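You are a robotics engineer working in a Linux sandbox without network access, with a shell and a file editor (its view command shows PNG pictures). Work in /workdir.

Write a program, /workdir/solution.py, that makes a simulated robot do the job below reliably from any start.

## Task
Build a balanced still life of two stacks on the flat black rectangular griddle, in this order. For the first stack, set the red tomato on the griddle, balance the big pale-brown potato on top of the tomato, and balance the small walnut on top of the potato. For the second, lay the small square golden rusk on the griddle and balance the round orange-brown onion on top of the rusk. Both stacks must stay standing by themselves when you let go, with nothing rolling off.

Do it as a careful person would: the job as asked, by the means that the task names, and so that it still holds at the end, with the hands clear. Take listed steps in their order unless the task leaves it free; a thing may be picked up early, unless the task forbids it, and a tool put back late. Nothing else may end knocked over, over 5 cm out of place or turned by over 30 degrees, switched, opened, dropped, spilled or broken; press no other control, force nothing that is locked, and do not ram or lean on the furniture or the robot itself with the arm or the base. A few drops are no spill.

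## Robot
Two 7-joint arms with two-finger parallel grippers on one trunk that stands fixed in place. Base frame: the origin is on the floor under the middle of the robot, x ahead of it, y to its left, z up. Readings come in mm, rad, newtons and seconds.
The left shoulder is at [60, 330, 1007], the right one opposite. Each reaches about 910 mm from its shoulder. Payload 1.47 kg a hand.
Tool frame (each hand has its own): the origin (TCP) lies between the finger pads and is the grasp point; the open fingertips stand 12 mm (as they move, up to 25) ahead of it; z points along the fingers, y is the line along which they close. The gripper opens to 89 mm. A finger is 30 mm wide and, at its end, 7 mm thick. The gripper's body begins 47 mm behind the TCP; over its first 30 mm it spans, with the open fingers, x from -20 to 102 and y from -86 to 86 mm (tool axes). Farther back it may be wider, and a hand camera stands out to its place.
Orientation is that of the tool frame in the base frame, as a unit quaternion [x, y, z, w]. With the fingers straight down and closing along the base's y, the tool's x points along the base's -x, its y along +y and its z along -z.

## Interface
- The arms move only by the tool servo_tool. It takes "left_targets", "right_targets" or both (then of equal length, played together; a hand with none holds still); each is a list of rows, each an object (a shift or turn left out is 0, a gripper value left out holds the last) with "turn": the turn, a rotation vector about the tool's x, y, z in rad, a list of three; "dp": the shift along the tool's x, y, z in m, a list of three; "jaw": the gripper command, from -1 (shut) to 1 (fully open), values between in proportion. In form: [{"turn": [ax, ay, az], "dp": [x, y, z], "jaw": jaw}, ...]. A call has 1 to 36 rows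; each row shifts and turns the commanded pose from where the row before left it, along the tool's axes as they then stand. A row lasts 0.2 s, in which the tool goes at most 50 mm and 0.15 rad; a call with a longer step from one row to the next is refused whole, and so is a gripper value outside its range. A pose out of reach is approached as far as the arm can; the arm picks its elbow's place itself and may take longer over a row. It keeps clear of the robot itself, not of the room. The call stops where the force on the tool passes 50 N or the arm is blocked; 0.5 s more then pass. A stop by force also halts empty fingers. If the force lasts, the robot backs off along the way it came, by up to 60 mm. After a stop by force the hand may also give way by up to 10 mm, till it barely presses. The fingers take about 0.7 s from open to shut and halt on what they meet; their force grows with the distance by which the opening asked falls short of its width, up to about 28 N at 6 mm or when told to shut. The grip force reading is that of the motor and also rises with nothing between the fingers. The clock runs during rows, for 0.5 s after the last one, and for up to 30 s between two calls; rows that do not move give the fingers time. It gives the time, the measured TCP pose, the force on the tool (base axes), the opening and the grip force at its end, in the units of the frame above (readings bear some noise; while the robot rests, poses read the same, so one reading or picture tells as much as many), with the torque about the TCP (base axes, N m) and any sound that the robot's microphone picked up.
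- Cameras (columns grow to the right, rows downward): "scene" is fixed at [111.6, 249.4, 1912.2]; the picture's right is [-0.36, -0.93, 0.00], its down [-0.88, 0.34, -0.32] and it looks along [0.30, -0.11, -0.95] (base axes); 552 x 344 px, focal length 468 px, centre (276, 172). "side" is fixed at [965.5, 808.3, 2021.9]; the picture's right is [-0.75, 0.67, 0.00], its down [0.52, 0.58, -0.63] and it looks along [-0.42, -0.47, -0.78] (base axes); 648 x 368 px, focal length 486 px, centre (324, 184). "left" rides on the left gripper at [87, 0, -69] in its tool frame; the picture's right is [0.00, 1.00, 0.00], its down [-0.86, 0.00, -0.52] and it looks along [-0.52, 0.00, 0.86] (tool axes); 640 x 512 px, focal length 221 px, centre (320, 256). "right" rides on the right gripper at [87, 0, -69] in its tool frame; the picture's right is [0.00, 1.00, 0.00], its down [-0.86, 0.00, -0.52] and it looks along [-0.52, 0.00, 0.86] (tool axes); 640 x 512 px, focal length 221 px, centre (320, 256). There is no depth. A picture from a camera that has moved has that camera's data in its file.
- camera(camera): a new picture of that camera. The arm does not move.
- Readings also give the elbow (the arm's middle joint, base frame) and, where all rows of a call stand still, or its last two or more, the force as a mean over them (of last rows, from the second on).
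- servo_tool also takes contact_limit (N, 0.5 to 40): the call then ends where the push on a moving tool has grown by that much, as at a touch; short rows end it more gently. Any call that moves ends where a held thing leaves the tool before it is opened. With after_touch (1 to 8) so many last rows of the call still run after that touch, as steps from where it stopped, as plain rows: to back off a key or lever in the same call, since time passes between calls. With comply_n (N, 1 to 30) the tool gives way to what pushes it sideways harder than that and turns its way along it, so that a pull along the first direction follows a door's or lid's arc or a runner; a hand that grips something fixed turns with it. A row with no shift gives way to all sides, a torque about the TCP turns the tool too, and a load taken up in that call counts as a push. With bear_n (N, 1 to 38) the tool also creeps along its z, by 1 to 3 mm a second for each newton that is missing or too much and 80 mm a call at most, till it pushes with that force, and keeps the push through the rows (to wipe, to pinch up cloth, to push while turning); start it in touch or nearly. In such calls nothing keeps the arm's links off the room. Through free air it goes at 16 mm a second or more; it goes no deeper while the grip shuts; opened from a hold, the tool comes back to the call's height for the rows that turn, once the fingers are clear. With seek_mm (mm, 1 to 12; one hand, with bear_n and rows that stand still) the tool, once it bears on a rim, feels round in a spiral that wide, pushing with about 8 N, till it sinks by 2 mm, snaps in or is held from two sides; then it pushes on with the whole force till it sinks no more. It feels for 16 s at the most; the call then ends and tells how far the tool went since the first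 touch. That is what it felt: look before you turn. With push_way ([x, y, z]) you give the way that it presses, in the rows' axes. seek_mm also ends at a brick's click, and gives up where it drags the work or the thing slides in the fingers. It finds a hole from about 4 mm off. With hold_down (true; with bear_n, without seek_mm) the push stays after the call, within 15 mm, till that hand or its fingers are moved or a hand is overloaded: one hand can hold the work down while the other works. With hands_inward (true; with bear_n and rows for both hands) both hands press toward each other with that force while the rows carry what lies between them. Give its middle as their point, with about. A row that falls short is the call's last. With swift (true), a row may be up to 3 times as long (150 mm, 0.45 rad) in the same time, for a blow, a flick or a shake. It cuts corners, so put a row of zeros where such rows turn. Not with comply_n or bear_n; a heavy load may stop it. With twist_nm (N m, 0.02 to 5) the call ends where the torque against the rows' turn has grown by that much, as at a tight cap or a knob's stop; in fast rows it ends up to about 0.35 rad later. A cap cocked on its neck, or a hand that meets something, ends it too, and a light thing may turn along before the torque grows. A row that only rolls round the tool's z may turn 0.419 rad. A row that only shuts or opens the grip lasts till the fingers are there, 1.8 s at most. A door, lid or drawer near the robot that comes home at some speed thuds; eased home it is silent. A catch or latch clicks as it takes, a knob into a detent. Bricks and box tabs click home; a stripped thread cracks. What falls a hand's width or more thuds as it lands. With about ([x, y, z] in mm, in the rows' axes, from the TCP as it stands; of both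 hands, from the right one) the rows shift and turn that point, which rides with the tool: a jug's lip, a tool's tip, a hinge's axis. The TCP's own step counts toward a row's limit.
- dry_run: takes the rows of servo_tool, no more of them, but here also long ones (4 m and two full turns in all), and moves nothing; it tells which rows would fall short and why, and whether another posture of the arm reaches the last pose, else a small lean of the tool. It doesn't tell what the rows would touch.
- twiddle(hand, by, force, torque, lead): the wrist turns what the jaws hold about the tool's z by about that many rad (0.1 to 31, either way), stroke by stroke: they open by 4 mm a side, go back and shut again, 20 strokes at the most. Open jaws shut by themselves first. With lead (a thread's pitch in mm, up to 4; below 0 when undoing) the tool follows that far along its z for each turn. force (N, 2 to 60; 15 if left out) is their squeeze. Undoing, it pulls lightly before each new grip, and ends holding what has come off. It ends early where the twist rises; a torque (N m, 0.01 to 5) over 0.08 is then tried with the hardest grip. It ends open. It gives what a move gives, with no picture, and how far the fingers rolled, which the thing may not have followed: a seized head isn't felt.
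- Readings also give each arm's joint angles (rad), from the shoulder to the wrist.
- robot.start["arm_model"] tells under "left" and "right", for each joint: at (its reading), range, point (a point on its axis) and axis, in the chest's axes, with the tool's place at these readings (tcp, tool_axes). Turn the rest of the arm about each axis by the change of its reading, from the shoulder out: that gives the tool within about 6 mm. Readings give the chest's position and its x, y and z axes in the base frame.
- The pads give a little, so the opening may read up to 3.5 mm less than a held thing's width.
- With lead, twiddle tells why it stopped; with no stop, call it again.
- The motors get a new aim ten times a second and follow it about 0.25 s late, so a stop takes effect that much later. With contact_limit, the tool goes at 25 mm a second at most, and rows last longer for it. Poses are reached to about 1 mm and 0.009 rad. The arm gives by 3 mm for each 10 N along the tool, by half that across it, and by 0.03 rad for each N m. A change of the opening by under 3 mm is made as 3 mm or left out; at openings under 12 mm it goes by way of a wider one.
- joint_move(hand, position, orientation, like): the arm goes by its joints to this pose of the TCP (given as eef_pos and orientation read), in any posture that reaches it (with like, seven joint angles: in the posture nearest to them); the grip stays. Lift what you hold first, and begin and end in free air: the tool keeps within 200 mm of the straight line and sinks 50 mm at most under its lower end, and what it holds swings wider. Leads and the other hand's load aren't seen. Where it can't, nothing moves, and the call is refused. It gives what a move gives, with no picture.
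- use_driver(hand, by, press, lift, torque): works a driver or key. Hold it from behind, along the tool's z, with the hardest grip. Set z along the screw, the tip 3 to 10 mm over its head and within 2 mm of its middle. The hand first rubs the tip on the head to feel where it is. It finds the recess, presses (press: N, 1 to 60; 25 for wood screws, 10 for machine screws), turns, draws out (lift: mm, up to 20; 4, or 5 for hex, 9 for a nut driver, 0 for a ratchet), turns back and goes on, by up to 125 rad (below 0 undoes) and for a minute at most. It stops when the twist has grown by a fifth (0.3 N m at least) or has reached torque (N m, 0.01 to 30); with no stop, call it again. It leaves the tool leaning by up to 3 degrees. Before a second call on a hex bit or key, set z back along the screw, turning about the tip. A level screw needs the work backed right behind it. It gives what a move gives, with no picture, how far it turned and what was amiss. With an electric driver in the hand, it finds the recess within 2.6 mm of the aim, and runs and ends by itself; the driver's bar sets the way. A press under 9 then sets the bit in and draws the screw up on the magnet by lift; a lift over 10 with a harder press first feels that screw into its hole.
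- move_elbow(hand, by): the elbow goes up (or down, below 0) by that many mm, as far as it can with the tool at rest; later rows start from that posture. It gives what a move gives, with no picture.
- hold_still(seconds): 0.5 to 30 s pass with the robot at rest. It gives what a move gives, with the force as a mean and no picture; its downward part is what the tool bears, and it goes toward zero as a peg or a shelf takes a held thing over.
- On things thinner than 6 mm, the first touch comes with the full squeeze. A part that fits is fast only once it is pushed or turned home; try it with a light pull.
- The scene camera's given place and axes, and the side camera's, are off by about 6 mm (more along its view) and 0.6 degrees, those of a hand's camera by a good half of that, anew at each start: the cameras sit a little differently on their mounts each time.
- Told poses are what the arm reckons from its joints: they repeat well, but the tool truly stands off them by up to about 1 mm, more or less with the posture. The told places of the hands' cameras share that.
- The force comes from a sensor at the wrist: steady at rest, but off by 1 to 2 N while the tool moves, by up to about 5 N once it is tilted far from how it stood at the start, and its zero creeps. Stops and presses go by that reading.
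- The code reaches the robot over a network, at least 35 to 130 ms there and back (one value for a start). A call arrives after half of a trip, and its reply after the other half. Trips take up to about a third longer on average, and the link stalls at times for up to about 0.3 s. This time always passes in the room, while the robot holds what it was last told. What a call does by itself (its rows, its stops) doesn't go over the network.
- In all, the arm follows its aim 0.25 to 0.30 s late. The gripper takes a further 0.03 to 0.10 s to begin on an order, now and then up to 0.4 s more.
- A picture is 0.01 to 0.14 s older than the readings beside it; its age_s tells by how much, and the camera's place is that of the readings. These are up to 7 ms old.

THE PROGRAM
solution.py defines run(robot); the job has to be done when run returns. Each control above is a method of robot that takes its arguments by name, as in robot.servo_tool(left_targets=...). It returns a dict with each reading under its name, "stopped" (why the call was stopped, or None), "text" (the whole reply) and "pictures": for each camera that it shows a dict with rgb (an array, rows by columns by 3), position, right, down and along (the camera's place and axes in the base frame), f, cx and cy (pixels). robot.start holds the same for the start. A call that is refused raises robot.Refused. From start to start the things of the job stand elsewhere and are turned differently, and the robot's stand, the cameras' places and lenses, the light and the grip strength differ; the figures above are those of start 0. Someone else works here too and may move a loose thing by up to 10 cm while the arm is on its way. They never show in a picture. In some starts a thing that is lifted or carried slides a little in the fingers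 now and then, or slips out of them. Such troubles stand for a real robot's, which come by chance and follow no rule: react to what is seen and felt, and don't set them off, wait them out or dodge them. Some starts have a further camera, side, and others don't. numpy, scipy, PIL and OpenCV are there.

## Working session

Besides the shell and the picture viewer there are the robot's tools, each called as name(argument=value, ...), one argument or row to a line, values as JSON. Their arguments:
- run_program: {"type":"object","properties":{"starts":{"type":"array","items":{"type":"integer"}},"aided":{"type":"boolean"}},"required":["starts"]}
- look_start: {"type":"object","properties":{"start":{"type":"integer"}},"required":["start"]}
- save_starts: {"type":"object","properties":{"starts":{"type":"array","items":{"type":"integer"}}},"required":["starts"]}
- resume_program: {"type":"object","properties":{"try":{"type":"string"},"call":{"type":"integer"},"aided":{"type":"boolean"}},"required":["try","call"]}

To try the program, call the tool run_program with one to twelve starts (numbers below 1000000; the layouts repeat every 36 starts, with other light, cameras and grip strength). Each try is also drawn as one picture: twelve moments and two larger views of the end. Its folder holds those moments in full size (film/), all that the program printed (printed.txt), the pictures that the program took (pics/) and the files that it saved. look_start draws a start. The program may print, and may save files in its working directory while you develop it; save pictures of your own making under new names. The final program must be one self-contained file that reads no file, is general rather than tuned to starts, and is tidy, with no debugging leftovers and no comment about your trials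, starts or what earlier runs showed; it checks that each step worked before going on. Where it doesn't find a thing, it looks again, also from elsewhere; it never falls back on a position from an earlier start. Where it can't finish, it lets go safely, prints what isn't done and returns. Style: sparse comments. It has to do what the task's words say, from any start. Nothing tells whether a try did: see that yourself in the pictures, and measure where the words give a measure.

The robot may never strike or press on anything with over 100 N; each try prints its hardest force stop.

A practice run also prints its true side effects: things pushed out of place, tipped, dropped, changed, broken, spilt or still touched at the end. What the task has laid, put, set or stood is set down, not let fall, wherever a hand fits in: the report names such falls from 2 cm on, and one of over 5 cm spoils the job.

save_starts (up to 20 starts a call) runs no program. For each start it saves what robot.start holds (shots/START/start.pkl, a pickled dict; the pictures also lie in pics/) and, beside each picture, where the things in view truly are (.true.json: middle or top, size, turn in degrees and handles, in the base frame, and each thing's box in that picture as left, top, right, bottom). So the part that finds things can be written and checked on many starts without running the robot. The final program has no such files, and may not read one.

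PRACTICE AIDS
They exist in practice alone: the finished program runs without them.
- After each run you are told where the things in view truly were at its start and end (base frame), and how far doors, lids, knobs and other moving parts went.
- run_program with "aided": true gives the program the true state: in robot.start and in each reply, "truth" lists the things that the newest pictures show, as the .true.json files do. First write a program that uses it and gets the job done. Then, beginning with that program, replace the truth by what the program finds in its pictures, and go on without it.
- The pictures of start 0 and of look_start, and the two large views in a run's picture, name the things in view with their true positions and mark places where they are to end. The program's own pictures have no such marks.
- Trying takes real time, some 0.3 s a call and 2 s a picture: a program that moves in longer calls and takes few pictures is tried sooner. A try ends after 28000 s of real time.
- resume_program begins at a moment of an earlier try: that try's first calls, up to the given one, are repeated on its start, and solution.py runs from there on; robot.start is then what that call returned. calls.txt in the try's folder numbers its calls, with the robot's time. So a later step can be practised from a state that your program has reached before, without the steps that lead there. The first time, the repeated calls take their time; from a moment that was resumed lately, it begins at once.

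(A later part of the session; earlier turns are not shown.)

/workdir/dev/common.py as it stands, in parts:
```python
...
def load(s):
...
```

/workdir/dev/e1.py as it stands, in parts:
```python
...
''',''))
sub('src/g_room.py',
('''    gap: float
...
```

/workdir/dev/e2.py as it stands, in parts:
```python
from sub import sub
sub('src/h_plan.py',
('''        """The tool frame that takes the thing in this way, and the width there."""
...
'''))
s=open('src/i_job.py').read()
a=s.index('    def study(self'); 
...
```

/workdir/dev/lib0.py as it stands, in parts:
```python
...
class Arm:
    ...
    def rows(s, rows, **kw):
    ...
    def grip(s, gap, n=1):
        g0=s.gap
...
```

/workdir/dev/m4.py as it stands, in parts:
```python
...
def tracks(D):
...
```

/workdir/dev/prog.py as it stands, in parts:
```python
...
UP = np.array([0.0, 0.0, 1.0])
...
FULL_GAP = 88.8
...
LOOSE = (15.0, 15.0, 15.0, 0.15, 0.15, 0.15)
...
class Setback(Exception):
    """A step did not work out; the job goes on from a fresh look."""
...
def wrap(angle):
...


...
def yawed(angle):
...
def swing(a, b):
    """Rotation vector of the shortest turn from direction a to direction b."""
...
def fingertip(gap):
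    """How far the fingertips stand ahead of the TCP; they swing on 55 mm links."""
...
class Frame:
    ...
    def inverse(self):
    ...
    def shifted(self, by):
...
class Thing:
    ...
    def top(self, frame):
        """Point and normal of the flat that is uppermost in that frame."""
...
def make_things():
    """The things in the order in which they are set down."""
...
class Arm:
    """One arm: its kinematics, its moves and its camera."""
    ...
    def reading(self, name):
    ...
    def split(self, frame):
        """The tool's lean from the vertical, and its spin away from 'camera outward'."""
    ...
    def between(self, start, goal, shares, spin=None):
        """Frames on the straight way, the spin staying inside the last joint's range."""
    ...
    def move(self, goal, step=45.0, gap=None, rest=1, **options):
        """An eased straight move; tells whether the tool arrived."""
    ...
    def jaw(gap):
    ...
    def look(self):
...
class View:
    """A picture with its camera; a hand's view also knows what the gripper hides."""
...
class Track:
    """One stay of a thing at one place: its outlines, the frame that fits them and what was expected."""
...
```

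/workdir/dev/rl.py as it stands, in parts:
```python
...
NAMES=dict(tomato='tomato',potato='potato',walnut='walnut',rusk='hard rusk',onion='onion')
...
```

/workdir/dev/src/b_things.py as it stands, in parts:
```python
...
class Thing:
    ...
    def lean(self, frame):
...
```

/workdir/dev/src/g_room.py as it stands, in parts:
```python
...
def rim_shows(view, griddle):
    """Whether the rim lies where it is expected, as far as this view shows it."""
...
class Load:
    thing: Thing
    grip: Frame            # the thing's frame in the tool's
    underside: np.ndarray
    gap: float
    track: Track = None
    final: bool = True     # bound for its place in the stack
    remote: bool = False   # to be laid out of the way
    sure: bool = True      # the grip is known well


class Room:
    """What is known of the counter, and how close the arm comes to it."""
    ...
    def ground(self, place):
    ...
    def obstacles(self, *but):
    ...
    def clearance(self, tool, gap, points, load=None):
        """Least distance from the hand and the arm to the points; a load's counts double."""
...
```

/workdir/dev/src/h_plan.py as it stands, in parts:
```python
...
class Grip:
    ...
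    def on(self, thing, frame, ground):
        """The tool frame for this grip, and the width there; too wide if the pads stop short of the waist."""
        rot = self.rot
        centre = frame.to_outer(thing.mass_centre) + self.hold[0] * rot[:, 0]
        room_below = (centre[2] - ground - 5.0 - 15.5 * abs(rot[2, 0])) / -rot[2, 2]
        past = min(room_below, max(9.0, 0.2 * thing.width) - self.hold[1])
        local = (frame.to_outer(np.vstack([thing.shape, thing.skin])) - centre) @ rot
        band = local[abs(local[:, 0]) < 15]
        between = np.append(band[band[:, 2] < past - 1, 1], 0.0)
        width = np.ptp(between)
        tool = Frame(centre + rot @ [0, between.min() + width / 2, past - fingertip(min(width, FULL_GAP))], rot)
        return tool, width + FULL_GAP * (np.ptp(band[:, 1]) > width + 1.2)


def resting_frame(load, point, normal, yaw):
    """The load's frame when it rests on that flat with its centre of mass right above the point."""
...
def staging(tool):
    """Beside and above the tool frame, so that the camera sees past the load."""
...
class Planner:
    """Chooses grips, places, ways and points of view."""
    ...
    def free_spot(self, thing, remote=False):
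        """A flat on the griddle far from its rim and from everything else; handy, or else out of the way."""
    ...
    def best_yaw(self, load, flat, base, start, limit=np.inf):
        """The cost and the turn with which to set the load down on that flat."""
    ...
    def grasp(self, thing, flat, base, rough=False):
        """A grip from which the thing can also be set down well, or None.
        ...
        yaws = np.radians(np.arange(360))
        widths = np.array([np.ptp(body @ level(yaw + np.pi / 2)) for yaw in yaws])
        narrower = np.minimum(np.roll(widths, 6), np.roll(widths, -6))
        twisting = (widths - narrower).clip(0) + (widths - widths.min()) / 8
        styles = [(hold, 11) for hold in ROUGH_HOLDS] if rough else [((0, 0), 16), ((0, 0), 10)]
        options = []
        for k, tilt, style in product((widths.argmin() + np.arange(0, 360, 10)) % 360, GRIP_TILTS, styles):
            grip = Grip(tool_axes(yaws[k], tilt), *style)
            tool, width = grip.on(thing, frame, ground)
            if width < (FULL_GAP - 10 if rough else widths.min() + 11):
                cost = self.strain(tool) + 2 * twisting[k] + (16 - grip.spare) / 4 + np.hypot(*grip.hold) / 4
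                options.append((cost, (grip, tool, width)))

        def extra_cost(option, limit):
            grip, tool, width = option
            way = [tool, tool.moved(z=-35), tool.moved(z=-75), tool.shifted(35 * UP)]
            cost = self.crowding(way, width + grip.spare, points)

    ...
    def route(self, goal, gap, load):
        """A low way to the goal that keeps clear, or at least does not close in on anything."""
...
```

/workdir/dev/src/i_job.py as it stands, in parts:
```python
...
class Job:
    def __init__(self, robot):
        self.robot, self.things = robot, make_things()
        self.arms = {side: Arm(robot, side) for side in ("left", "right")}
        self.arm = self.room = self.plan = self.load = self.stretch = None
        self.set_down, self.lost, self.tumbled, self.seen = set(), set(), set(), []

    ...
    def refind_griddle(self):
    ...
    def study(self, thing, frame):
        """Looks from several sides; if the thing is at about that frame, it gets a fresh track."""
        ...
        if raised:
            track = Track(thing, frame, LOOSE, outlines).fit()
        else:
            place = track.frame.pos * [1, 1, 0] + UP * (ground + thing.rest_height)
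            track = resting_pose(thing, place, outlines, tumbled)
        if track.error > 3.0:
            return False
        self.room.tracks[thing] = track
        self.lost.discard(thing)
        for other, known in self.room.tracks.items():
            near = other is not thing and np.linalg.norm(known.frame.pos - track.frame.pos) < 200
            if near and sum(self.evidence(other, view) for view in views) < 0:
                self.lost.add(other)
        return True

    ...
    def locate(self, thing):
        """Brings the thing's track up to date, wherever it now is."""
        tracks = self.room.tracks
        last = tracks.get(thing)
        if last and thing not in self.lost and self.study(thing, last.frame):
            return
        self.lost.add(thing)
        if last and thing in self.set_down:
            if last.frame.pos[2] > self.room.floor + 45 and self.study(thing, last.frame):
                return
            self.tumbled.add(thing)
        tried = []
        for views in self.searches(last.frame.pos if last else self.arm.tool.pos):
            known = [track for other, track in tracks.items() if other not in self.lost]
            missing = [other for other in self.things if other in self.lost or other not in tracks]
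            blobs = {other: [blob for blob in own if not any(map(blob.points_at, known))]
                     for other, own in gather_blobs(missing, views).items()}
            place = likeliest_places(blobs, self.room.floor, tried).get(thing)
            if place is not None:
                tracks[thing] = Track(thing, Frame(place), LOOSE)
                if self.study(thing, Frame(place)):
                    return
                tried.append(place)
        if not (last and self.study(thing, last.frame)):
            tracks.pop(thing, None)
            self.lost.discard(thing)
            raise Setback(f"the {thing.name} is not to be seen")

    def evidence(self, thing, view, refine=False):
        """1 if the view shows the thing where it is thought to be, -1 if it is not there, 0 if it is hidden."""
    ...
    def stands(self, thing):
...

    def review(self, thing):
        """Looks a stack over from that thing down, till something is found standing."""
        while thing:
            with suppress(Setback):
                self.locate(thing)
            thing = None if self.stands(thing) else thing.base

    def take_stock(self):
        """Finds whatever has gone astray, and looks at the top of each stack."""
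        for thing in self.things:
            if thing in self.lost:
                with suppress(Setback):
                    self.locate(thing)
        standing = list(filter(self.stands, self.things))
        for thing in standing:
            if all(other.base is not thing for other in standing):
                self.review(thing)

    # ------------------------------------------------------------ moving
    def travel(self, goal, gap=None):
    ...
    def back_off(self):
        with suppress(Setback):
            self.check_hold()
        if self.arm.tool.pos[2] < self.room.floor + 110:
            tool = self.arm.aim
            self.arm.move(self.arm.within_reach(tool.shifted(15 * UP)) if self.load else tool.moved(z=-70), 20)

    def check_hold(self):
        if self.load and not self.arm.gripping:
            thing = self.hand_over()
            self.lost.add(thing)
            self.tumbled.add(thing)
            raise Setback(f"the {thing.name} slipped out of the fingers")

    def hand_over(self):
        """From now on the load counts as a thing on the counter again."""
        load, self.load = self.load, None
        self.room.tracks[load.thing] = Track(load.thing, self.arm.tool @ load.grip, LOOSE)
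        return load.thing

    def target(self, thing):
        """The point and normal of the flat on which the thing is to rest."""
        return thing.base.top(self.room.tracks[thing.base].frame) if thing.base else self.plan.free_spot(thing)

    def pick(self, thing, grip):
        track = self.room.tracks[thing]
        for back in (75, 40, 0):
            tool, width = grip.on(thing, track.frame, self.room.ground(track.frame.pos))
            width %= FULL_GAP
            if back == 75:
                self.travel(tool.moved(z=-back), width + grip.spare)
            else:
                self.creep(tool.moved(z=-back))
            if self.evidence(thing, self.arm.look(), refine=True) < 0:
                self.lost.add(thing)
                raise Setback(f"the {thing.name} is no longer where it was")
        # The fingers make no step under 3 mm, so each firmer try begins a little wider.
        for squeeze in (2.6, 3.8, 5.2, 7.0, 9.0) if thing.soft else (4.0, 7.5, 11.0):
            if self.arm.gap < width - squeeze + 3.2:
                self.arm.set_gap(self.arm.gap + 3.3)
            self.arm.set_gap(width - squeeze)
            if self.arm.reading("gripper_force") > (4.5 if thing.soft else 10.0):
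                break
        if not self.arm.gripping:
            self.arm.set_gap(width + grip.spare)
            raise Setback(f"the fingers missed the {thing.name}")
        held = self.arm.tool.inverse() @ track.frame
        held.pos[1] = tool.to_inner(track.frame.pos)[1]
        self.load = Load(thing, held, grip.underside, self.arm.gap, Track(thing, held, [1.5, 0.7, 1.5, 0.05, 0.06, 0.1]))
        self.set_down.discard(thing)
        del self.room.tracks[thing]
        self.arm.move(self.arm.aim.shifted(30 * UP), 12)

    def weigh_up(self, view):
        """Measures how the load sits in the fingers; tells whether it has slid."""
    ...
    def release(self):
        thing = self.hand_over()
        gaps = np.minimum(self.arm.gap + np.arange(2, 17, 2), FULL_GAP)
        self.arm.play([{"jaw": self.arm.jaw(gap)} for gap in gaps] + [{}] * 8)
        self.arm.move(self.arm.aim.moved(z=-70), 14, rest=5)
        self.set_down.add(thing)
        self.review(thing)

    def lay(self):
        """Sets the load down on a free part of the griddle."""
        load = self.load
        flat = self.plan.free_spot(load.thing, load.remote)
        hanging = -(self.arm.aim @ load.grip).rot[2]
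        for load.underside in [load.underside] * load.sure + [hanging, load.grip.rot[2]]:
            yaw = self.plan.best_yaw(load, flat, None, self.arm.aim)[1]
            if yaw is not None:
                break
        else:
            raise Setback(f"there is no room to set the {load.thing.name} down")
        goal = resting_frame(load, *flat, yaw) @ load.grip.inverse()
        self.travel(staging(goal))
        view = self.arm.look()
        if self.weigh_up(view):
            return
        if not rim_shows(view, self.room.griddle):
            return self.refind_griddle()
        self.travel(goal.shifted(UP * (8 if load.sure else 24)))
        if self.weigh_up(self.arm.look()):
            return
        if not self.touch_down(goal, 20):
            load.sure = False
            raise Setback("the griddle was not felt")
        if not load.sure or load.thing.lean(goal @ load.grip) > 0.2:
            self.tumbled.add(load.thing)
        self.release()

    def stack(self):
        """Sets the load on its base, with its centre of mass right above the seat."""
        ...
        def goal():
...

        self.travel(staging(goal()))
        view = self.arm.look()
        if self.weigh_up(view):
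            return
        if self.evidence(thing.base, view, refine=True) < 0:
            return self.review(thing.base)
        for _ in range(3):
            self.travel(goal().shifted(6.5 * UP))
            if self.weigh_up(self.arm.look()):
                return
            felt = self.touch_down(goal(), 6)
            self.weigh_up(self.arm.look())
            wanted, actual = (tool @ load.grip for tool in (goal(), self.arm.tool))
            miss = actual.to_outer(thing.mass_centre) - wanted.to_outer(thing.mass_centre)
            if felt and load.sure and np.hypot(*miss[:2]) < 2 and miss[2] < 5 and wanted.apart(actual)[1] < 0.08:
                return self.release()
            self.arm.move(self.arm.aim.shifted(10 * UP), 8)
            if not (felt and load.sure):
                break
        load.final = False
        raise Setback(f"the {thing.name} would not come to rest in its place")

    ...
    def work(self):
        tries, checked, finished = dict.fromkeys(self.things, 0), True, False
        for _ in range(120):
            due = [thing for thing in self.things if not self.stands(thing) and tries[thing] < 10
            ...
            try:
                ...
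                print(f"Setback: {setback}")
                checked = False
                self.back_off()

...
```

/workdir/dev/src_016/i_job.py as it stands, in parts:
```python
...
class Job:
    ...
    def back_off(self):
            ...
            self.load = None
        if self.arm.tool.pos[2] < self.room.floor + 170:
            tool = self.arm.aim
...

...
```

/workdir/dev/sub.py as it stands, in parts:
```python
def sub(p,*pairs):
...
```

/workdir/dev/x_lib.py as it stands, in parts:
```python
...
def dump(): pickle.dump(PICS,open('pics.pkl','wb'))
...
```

```bash
cd /workdir/dev; cat > e3.py <<'E'
from sub import sub
sub('src/h_plan.py',
('''        """The tool frame for this grip, and the width there; too wide if the pads stop short of the waist."""
''','''        """The tool frame for this grip, the width between the pads, and how much wider the thing is beyond."""
'''),
('''        tool = Frame(centre + rot @ [0, between.min() + width / 2, past - fingertip(min(width, FULL_GAP))], rot)
        return tool, width + FULL_GAP * (np.ptp(band[:, 1]) > width + 1.2)
''','''        tool = Frame(centre + rot @ [0, between.min() + width / 2, past - fingertip(width)], rot)
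        return tool, width, np.ptp(band[:, 1]) - width
'''),
('''            tool, width = grip.on(thing, frame, ground)
            if width < (FULL_GAP''','''            tool, width, bulge = grip.on(thing, frame, ground)
            if bulge < 1.2 and width < (FULL_GAP'''))
sub('src/g_room.py',('''    sure: bool = True      # the grip is known well
''','''    sure: bool = True      # the grip is known well
    landing: bool = False
    rounds: int = 0
'''))
sub('src/i_job.py',
('''            tool, width = grip.on(thing, track.frame, self.room.ground(track.frame.pos))
            width %= FULL_GAP
''','''            tool, width, _ = grip.on(thing, track.frame, self.room.ground(track.frame.pos))
'''),
('self.arm = self.room = self.plan = self.load = self.stretch = None','self.arm = self.room = self.plan = self.load = self.stretch = self.fresh = None'),
('''        self.lost.discard(thing)
        for other, known in self.room.tracks.items():
            near = other is not thing and np.linalg.norm(known.frame.pos - track.frame.pos) < 200
            if near and sum(self.evidence(other, view) for view in views) < 0:
''','''        self.lost.discard(thing)
        self.fresh = thing
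        for other, known in self.room.tracks.items():
            near = other is not thing and np.linalg.norm(known.frame.pos - track.frame.pos) < 200
            if near and not self.covered(other) and sum(self.evidence(other, view) for view in views) < 0:
'''),
('''        if last and thing not in self.lost and self.study(thing, last.frame):
            return
        self.lost.add(thing)
        if last and thing in self.set_down:
            if last.frame.pos[2] > self.room.floor + 45 and self.study(thing, last.frame):
                return
            self.tumbled.add(thing)
''','''        if last and (thing in self.set_down or thing not in self.lost) and self.study(thing, last.frame):
            return
        self.lost.add(thing)
        if thing in self.set_down:
            self.tumbled.add(thing)
'''),
('''    def review(self''','''    def covered(self, thing):
        return any(other.base is thing and self.stands(other) for other in self.things)

    def review(self'''),
('''        standing = list(filter(self.stands, self.things))
        for thing in standing:
            if all(other.base is not thing for other in standing):
                self.review(thing)
''','''        for thing in self.things:
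            if self.stands(thing) and not self.covered(thing) and thing is not self.fresh:
                self.review(thing)
'''),
('self.room.floor + 110:','self.room.floor + 170:'),
('''            thing = self.hand_over()
            self.lost.add(thing)
            self.tumbled.add(thing)
            raise Setback(f"the {thing.name} slipped out of the fingers")

    def hand_over(self):
        """From now on the load counts as a thing on the counter again."""
        load, self.load = self.load, None
        self.room.tracks[load.thing] = Track(load.thing, self.arm.tool @ load.grip, LOOSE)
        return load.thing
''','''            thing = self.hand_over()
            self.lost.add(thing)
            self.tumbled.add(thing)
            raise Setback(f"the {thing.name} slipped out of the fingers")

    def hand_over(self):
        """From now on the load counts as set down, or else as lying on the counter below the hand."""
        load, self.load = self.load, None
        frame = self.arm.tool @ load.grip
        if load.landing:
            self.set_down.add(load.thing)
        else:
            frame.pos[2] = self.room.floor + load.thing.rest_height
        self.room.tracks[load.thing] = Track(load.thing, frame, LOOSE)
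        return load.thing
'''),
('''        self.load = Load(thing, held, grip.underside, self.arm.gap, Track(thing, held, [1.5, 0.7, 1.5, 0.05, 0.06, 0.1]))
        self.set_down.discard(thing)
''','''        self.load = Load(thing, held, grip.underside, self.arm.gap)
        self.load.track = Track(thing, held, [1.5, 0.7, 1.5, 0.05, 0.06, 0.1])
        self.set_down.discard(thing)
        self.tumbled.discard(thing)
        self.fresh = None
'''),
('''        thing = self.hand_over()
        gaps =''','''        self.hand_over()
        gaps ='''),
('''rest=5)
        self.set_down.add(thing)
        self.review(thing)
''','''rest=5)
'''),
('''        if not rim_shows(view, self.room.griddle):
            return self.refind_griddle()
        self.travel(goal.shifted(UP * (8 if load.sure else 24)))
''','''        if load.sure and not rim_shows(view, self.room.griddle):
            return self.refind_griddle()
        self.travel(goal.shifted(UP * (8 if load.sure else 24)))
        load.landing = True
'''),
('''        if not load.sure or load.thing.lean(goal @ load.grip) > 0.2:
            self.tumbled.add(load.thing)
        self.release()
''','''        if not (load.sure and load.final):
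            self.tumbled.add(load.thing)
        self.release()
        self.locate(load.thing)
'''),
('''            self.travel(goal().shifted(6.5 * UP))
''','''            self.travel(goal().shifted(6.5 * UP))
            load.landing = True
'''),
('''                return self.release()
            self.arm.move(self.arm.aim.shifted(10''','''                self.release()
                return self.review(thing)
            self.arm.move(self.arm.aim.shifted(10'''),
('''        self.locate(thing)
        if self.stands(thing) or self.lost:''','''        if thing is not self.fresh:
            self.locate(thing)
        if self.stands(thing) or self.lost:'''),
('''        load = self.load
        self.weigh_up(self.arm.look())
        if load.final''','''        load = self.load
        load.landing, load.rounds = False, load.rounds + 1
        load.final &= load.rounds < 5
        load.sure &= load.rounds < 8
        self.weigh_up(self.arm.look())
        if load.final'''),
('''                checked = False
                self.back_off()''','''                checked, self.fresh = False, None
                self.back_off()'''),
)
E
python e3.py
cat > drv.py <<'E'

# ======== practice driver (logging only, plus optional injected drops)
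import pickle, time, traceback
np.set_printoptions(precision=1, suppress=True, linewidth=200)
_NAMES=dict(tomato='tomato',potato='potato',walnut='walnut',rusk='hard rusk',onion='onion')
_TR={}; _PICS=[]; _J=[None]; _LOG=open('log.txt','w'); _T0=time.time()
def _tilt(F): return np.degrees(np.arccos(np.clip(F.rot[2,2],-1,1)))
def _log(*a):
    j=_J[0]; print('%4.0f %4.0f'%(time.time()-_T0, j.arm.reply['clock'] if j and j.arm else 0),*a,file=_LOG,flush=True)
def _look(self):
    r=self.robot.camera(camera=self.side); p=dict(r['pictures'][self.side])
    for t in r.get('truth') or []: _TR[t['name']]=t
    p.update(J=self.reading('joint angles'),held=_J[0].load and _J[0].load.thing.name,pos=self.tool.pos,R=self.tool.rot,gap=self.gap,truth=r.get('truth'),side=self.side,tag=traceback.extract_stack()[-2].name,lens=self.lens_error.copy(),clock=self.reply['clock'])
    v=View(p,self); v.n=len(_PICS); p.pop('rgb'); _PICS.append(p); return v
Arm.look=_look
def _err(thing,F):
    t=_TR.get(_NAMES[thing.name])
    if not t: return 'at %s yaw %d tilt %d'%(F.pos,np.degrees(F.yaw),_tilt(F))
    return 'at %s err %s dyaw %d tilt %d/%d'%(F.pos.round(),F.pos-t['centre'],np.degrees(wrap(F.yaw-np.radians(t['yaw']))),_tilt(F),t['tilt'])
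def _wrap(cls,name,after):
    f=getattr(cls,name)
    def g(self,*a,**k):
        try: r=f(self,*a,**k)
        except Setback as e:
            if not hasattr(e,'told'): _log(name,'SETBACK',e); e.told=1
            raise
        m=after(self,r,*a,**k)
        if m: _log(name,m)
        return r
    setattr(cls,name,g)
def _trk(j,t):
    k=j.room.tracks.get(t); return '%s none'%t.name if k is None else '%s %s n%d e%.2f'%(t.name,_err(t,k.frame),len(k.outlines),k.error)
def _sv(j,r):
    pickle.dump(dict(tall=j.room.tall,truth=dict(_TR),griddle=j.room.griddle and (j.room.griddle.pos,j.room.griddle.rot)),open('room.pkl','wb'))
    g=_TR.get('iron griddle'); G=j.room.griddle
    return 'griddle %s\n   '%(G and (G.pos-(g['centre'] if g else 0),round(np.degrees(G.yaw),1)),)+'\n   '.join(_trk(j,t) for t in j.things)
_wrap(Job,'first_look',lambda j,r:'%s floor %.1f %s'%(j.arm.side,j.room.floor,j.stretch.ravel()))
_wrap(Job,'settle_levels',lambda j,r:'floor %.1f lens %s'%(j.room.floor,j.arm.lens_error*[1,1,1,1e3,1e3,1e3,10]))
_wrap(Job,'survey',_sv)
def _st(j,r,t,F):
    k=j.room.tracks.get(t); _PICS[-1]['study']=r and (t.name,k.frame.pos,k.frame.rot)
    return '#%d %s %s%s%s %s'%(len(_PICS)-1,r,_trk(j,t),' lean %d'%np.degrees(t.lean(k.frame)) if r else '',' LOST '+','.join(o.name for o in j.lost) if j.lost else '',_rel(t) if j.stands(t) else '')
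_wrap(Job,'study',_st)
_wrap(Job,'evidence',lambda j,r,t,v,refine=False:(r<0 or refine) and '#%d %s %s'%(v.n,r,_trk(j,t)))
_wrap(Job,'weigh_up',lambda j,r,v:'#%d%s%s %s e%.2f sh %s grip %s F%.1f gap %.1f'%(v.n,' SLID'*bool(r),' UNSURE'*(not j.load.sure),_err(j.load.thing,v.tool@j.load.grip),j.load.track.error,' '.join('%.2f'%o.share for o in j.load.track.outlines),j.load.grip.pos,j.arm.reading('gripper_force'),j.arm.gap))
_wrap(Job,'touch_down',lambda j,r,g,o:'%s off %s F %s'%(r,j.arm.tool.pos-g.pos,(np.array(_FS),_FS.clear())[0]))
_wrap(Job,'refind_griddle',lambda j,r:'%s'%j.room.griddle.pos)
for _n in ('travel','fetch','deliver','locate','pick'): _wrap(Job,_n,lambda j,r,*a:None)
def _rel(t):
    a,b=_TR.get(_NAMES[t.name]),t.base and _TR.get(_NAMES[t.base.name])
    if not (a and b): return ''
    return 'REL %s yaw %d tilt %d/%d'%(yawed(-np.radians(b['yaw']))@(np.array(a['centre'])-b['centre']),np.degrees(wrap(np.radians(a['yaw']-b['yaw']))),a['tilt'],b['tilt'])
_release=Job.release
def _r(j): _log('release',j.load.thing.name,_rel(j.load.thing) if j.load.final else 'ASIDE'); _release(j)
Job.release=_r
def _gr(p,r,t,flat,b,rough=False):
    F=p.room.tracks[t].frame
    return '%s%s '%(t.name,' ROUGH'*rough)+('NONE' if not r else 'spin %d tilt %d spare %d hold %s turn %d of %d flat %s'%(np.degrees(p.arm.split(Frame(F.pos,r.rot))[1]),np.degrees(np.arcsin(r.rot[2,0])),r.spare,r.hold,np.degrees(np.linalg.norm(swing(-F.rot[2],r.underside))),np.degrees(t.lean(F)),flat[0]))
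_wrap(Planner,'grasp',_gr)
_wrap(Planner,'route',lambda p,r,g,gap,load:load and len(r)>1 and r[0].pos[2]>g.pos[2]+10 and 'via z %d -> %s'%(r[0].pos[2],g.pos.round()))
_wrap(Arm,'move',lambda a,r,g,*x,**k:(not r) and 'FAIL %s lean %s spin %.1f off %s J %s | %s'%(g.pos.round(),a.split(g)[0],a.split(g)[1],a.tool.pos-g.pos,a.reading('joint angles'),a.reply['stopped']))
_FS=[]
_sink=Arm.sink
def _s(self,by): f=_sink(self,by); _FS.append(f); return f
Arm.sink=_s
_wrap(Arm,'set_gap',lambda a,r,g,*x:'%.1f -> %.1f F %.1f'%(g,a.gap,a.reading('gripper_force')))
_init=Job.__init__
def _i(self,robot): _init(self,robot); _J[0]=self
Job.__init__=_i
_run=run
def run(robot):
    try: _run(robot)
    finally: import resource; _log('end MB',resource.getrusage(0).ru_maxrss//1024); pickle.dump(_PICS,open('pics.pkl','wb'))
E
cat > drop.py <<'E'

# ---- injected drops: each thing is let go once, somewhere on its first carry
_DROP={'tomato':1,'potato':1,'walnut':1,'rusk':1,'onion':1}
_RNG=np.random.default_rng()
_play=Arm.play
def _p(self,rows,**o):
    j=_J[0]
    if j.load and _DROP.get(j.load.thing.name) and len(rows)>6 and 'dp' in rows[3] and np.linalg.norm(rows[3]['dp'])>.008:
        _DROP[j.load.thing.name]-=1; k=int(_RNG.integers(1,len(rows)-3)); rows=[dict(r) for r in rows[:k+3]]; rows[k]['jaw']=self.jaw(self.gap+12)
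        _play(self,rows,**o); self.reply['stopped']='injected'; self.aim=self.tool; _log('INJECT drop',j.load.thing.name,self.tool.pos); return False
    return _play(self,rows,**o)
Arm.play=_p
E
cat > build.sh <<'E'
cd /workdir/dev; cat src/*.py > prog.py; cat prog.py $* > ../solution.py
E
sh build.sh drv.py
cat > t_plan.py <<'E'
from rl import *
import sys,time
class RB: pass
def world(d,s,side=None):
    R=pickle.load(open(f'/workdir/runs/{d}/room.pkl','rb')); st,tr,_=load(s); rb=RB(); rb.start=st
    T=make_things(); P=np.array([tr[NAMES[t.name]]['centre'] for t in T])
    arm=min((Arm(rb,k) for k in('left','right')),key=lambda a:np.linalg.norm(P-a.shoulder,axis=1).max())
    room=Room(arm,890.); room.tall=R['tall']; room.griddle=Frame(*R['griddle'])
    for t in T: q=tr[NAMES[t.name]]; room.tracks[t]=Track(t,Frame(np.array(q['centre']),yawed(np.radians(q['yaw']))),LOOSE)
    return T,room,Planner(room)
def do(room,plan,t,flat,base,rough=False):
    arm=room.arm; F=room.tracks[t].frame; t0=time.time(); g=plan.grasp(t,flat,base,rough)
    if not g: return None
    tool,w,_=g.on(t,F,room.ground(F.pos)); cl=room.clearance(tool,w+g.spare,room.obstacles(t)); del room.tracks[t]
    L=Load(t,tool.inverse()@F,g.underside,w); c,yaw=plan.best_yaw(L,flat,base,tool); G=resting_frame(L,*flat,yaw); t2=G@L.grip.inverse()
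    arm.aim=tool.shifted(30*UP)
    try: z=max(f.pos[2] for f in plan.route(staging(t2),w,L))-staging(t2).pos[2]
    except Setback: z=-1
    room.tracks[t]=Track(t,G,LOOSE)
    return '%s%s w%d%s sp%d>%d t%d cl%d c%.1f z%d'%(t.name[0],'R'*rough,w,'!'*(g.spare<16),np.degrees(arm.split(tool)[1]),np.degrees(arm.split(t2)[1]),np.degrees(np.arcsin(g.rot[2,0])),cl,c,z)+(' lean %d>%d %s'%(np.degrees(t.lean(F)),np.degrees(t.lean(G)),g.hold) if rough else '')+(' %.0fs'%(time.time()-t0) if time.time()-t0>3 else '')
def dry(d,s):
    T,room,plan=world(d,s); out=[]
    for t in T:
        for _ in range(3):
            r=do(room,plan,t,t.base.top(room.tracks[t.base].frame) if t.base else plan.free_spot(t),t.base)
            if r: break
            r=do(room,plan,t,plan.free_spot(t),None,True)
            if r and not t.base: break
            out.append(r or (t is T[3] and do(room,plan,T[4],plan.free_spot(T[4],True),None,True)) or 'NO ROOM'); r='FAIL'
        out.append(r)
    print(s,' | '.join(out),flush=True)
if __name__=='__main__':
    for s in map(int,sys.argv[2:]): dry(f'{sys.argv[1]}_start{s}',s)
E
time python t_plan.py 015 0 1 2 3 4 5 8 9 15 21 25 29
```

```text
0 t w45 sp79>4 t0 cl21 c0.2 z5 | p w58 sp-44>78 t0 cl14 c1.0 z0 | w w36 sp-81>-20 t-17 cl19 c0.6 z0 | r w35 sp17>18 t25 cl20 c0.7 z5 | o w63 sp5>13 t14 cl20 c0.4 z0
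1 t w44 sp-52>25 t0 cl34 c0.4 z6 | p w58 sp-44>69 t0 cl28 c0.9 z0 | w w34 sp-103>-19 t-17 cl19 c0.7 z0 | r w35 sp32>13 t25 cl6 c0.8 z6 | o w62! sp1>-41 t42 cl12 c1.4 z0
2 t w49 sp26>-56 t0 cl12 c0.4 z6 | p w58 sp83>-92 t0 cl29 c1.2 z0 | w w34 sp-125>-16 t0 cl11 c0.3 z0 | r w45 sp13>18 t14 cl10 c0.4 z6 | o w62 sp18>19 t34 cl21 c1.0 z0
3 t w44 sp-69>29 t0 cl35 c0.4 z5 | p w58 sp54>73 t0 cl40 c0.7 z0 | w w36 sp-66>-15 t-17 cl22 c0.6 z0 | r w35 sp-137>-14 t0 cl23 c0.3 z5 | o w62 sp15>72 t51 cl20 c1.8 z0
4 t w49 sp-46>-71 t0 cl32 c0.3 z7 | p w58 sp44>82 t0 cl40 c0.8 z0 | w w34 sp-117>-16 t0 cl13 c0.3 z0 | r w45 sp27>26 t14 cl8 c0.5 z7 | o w65 sp36>22 t34 cl22 c1.0 z0
5 t w44 sp-29>28 t0 cl31 c0.3 z25 | p w58 sp-40>72 t0 cl27 c1.0 z0 | w w36 sp-79>-26 t-17 cl18 c0.6 z0 | r w45 sp-120>-15 t0 cl6 c0.3 z5 | o w62 sp-15>5 t25 cl16 c0.7 z0
8 t w48 sp16>86 t0 cl20 c0.6 z7 | p w58 sp-1>80 t0 cl28 c1.0 z0 | w w36 sp-82>-22 t-17 cl13 c0.6 z0 | rR w47! sp-42>-5 t25 cl3 c0.8 z7 lean 0>0 (8.0, 3.0) | o w64 sp3>15 t14 cl21 c0.4 z0
9 t w44 sp-51>28 t0 cl34 c0.4 z3 | p w58 sp53>-107 t0 cl40 c1.3 z0 | w w36 sp-79>-26 t-17 cl23 c0.6 z0 | r w35 sp16>14 t25 cl9 c0.7 z3 | o w63 sp33>71 t51 cl16 c1.7 z0
15 t w44 sp-76>28 t0 cl22 c0.3 z6 | p w58 sp42>-107 t0 cl19 c1.4 z0 | w w34 sp-23>-1 t25 cl16 c0.7 z0 | r w35 sp18>8 t34 cl19 c0.9 z6 | o w62 sp-27>4 t51 cl16 c1.4 z0
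21 t w48 sp-59>-77 t0 cl29 c0.5 z7 | p w58 sp-46>96 t0 cl15 c1.3 z0 | w w36 sp-82>-22 t-17 cl7 c0.6 z0 | r w35 sp-135>-19 t-17 cl25 c0.7 z7 | o w64 sp19>15 t14 cl18 c0.4 z0
25 t w49 sp52>-44 t0 cl16 c0.4 z4 | p w58 sp54>89 t0 cl40 c0.9 z0 | w w36 sp-77>-24 t-17 cl29 c0.6 z0 | r w35 sp0>15 t14 cl13 c0.4 z4 | o w62 sp-114>-48 t-17 cl30 c0.7 z0
29 t w44 sp21>41 t0 cl26 c0.1 z6 | p w58 sp15>-93 t-34 cl5 c1.5 z0 | w w34 sp-33>-13 t25 cl19 c0.7 z0 | r w35 sp-5>-8 t25 cl8 c0.7 z6 | o w65 sp-33>-2 t51 cl12 c1.4 z0
real	0m27.758s
user	0m27.299s
sys	0m0.600s
```

```bash
cd /workdir/dev; sh build.sh drv.py drop.py; python -c "import ast;ast.parse(open('../solution.py').read())"; python -m pyflakes prog.py 2>&1 | head
```

```text
python3.13: No module named pyflakes
```

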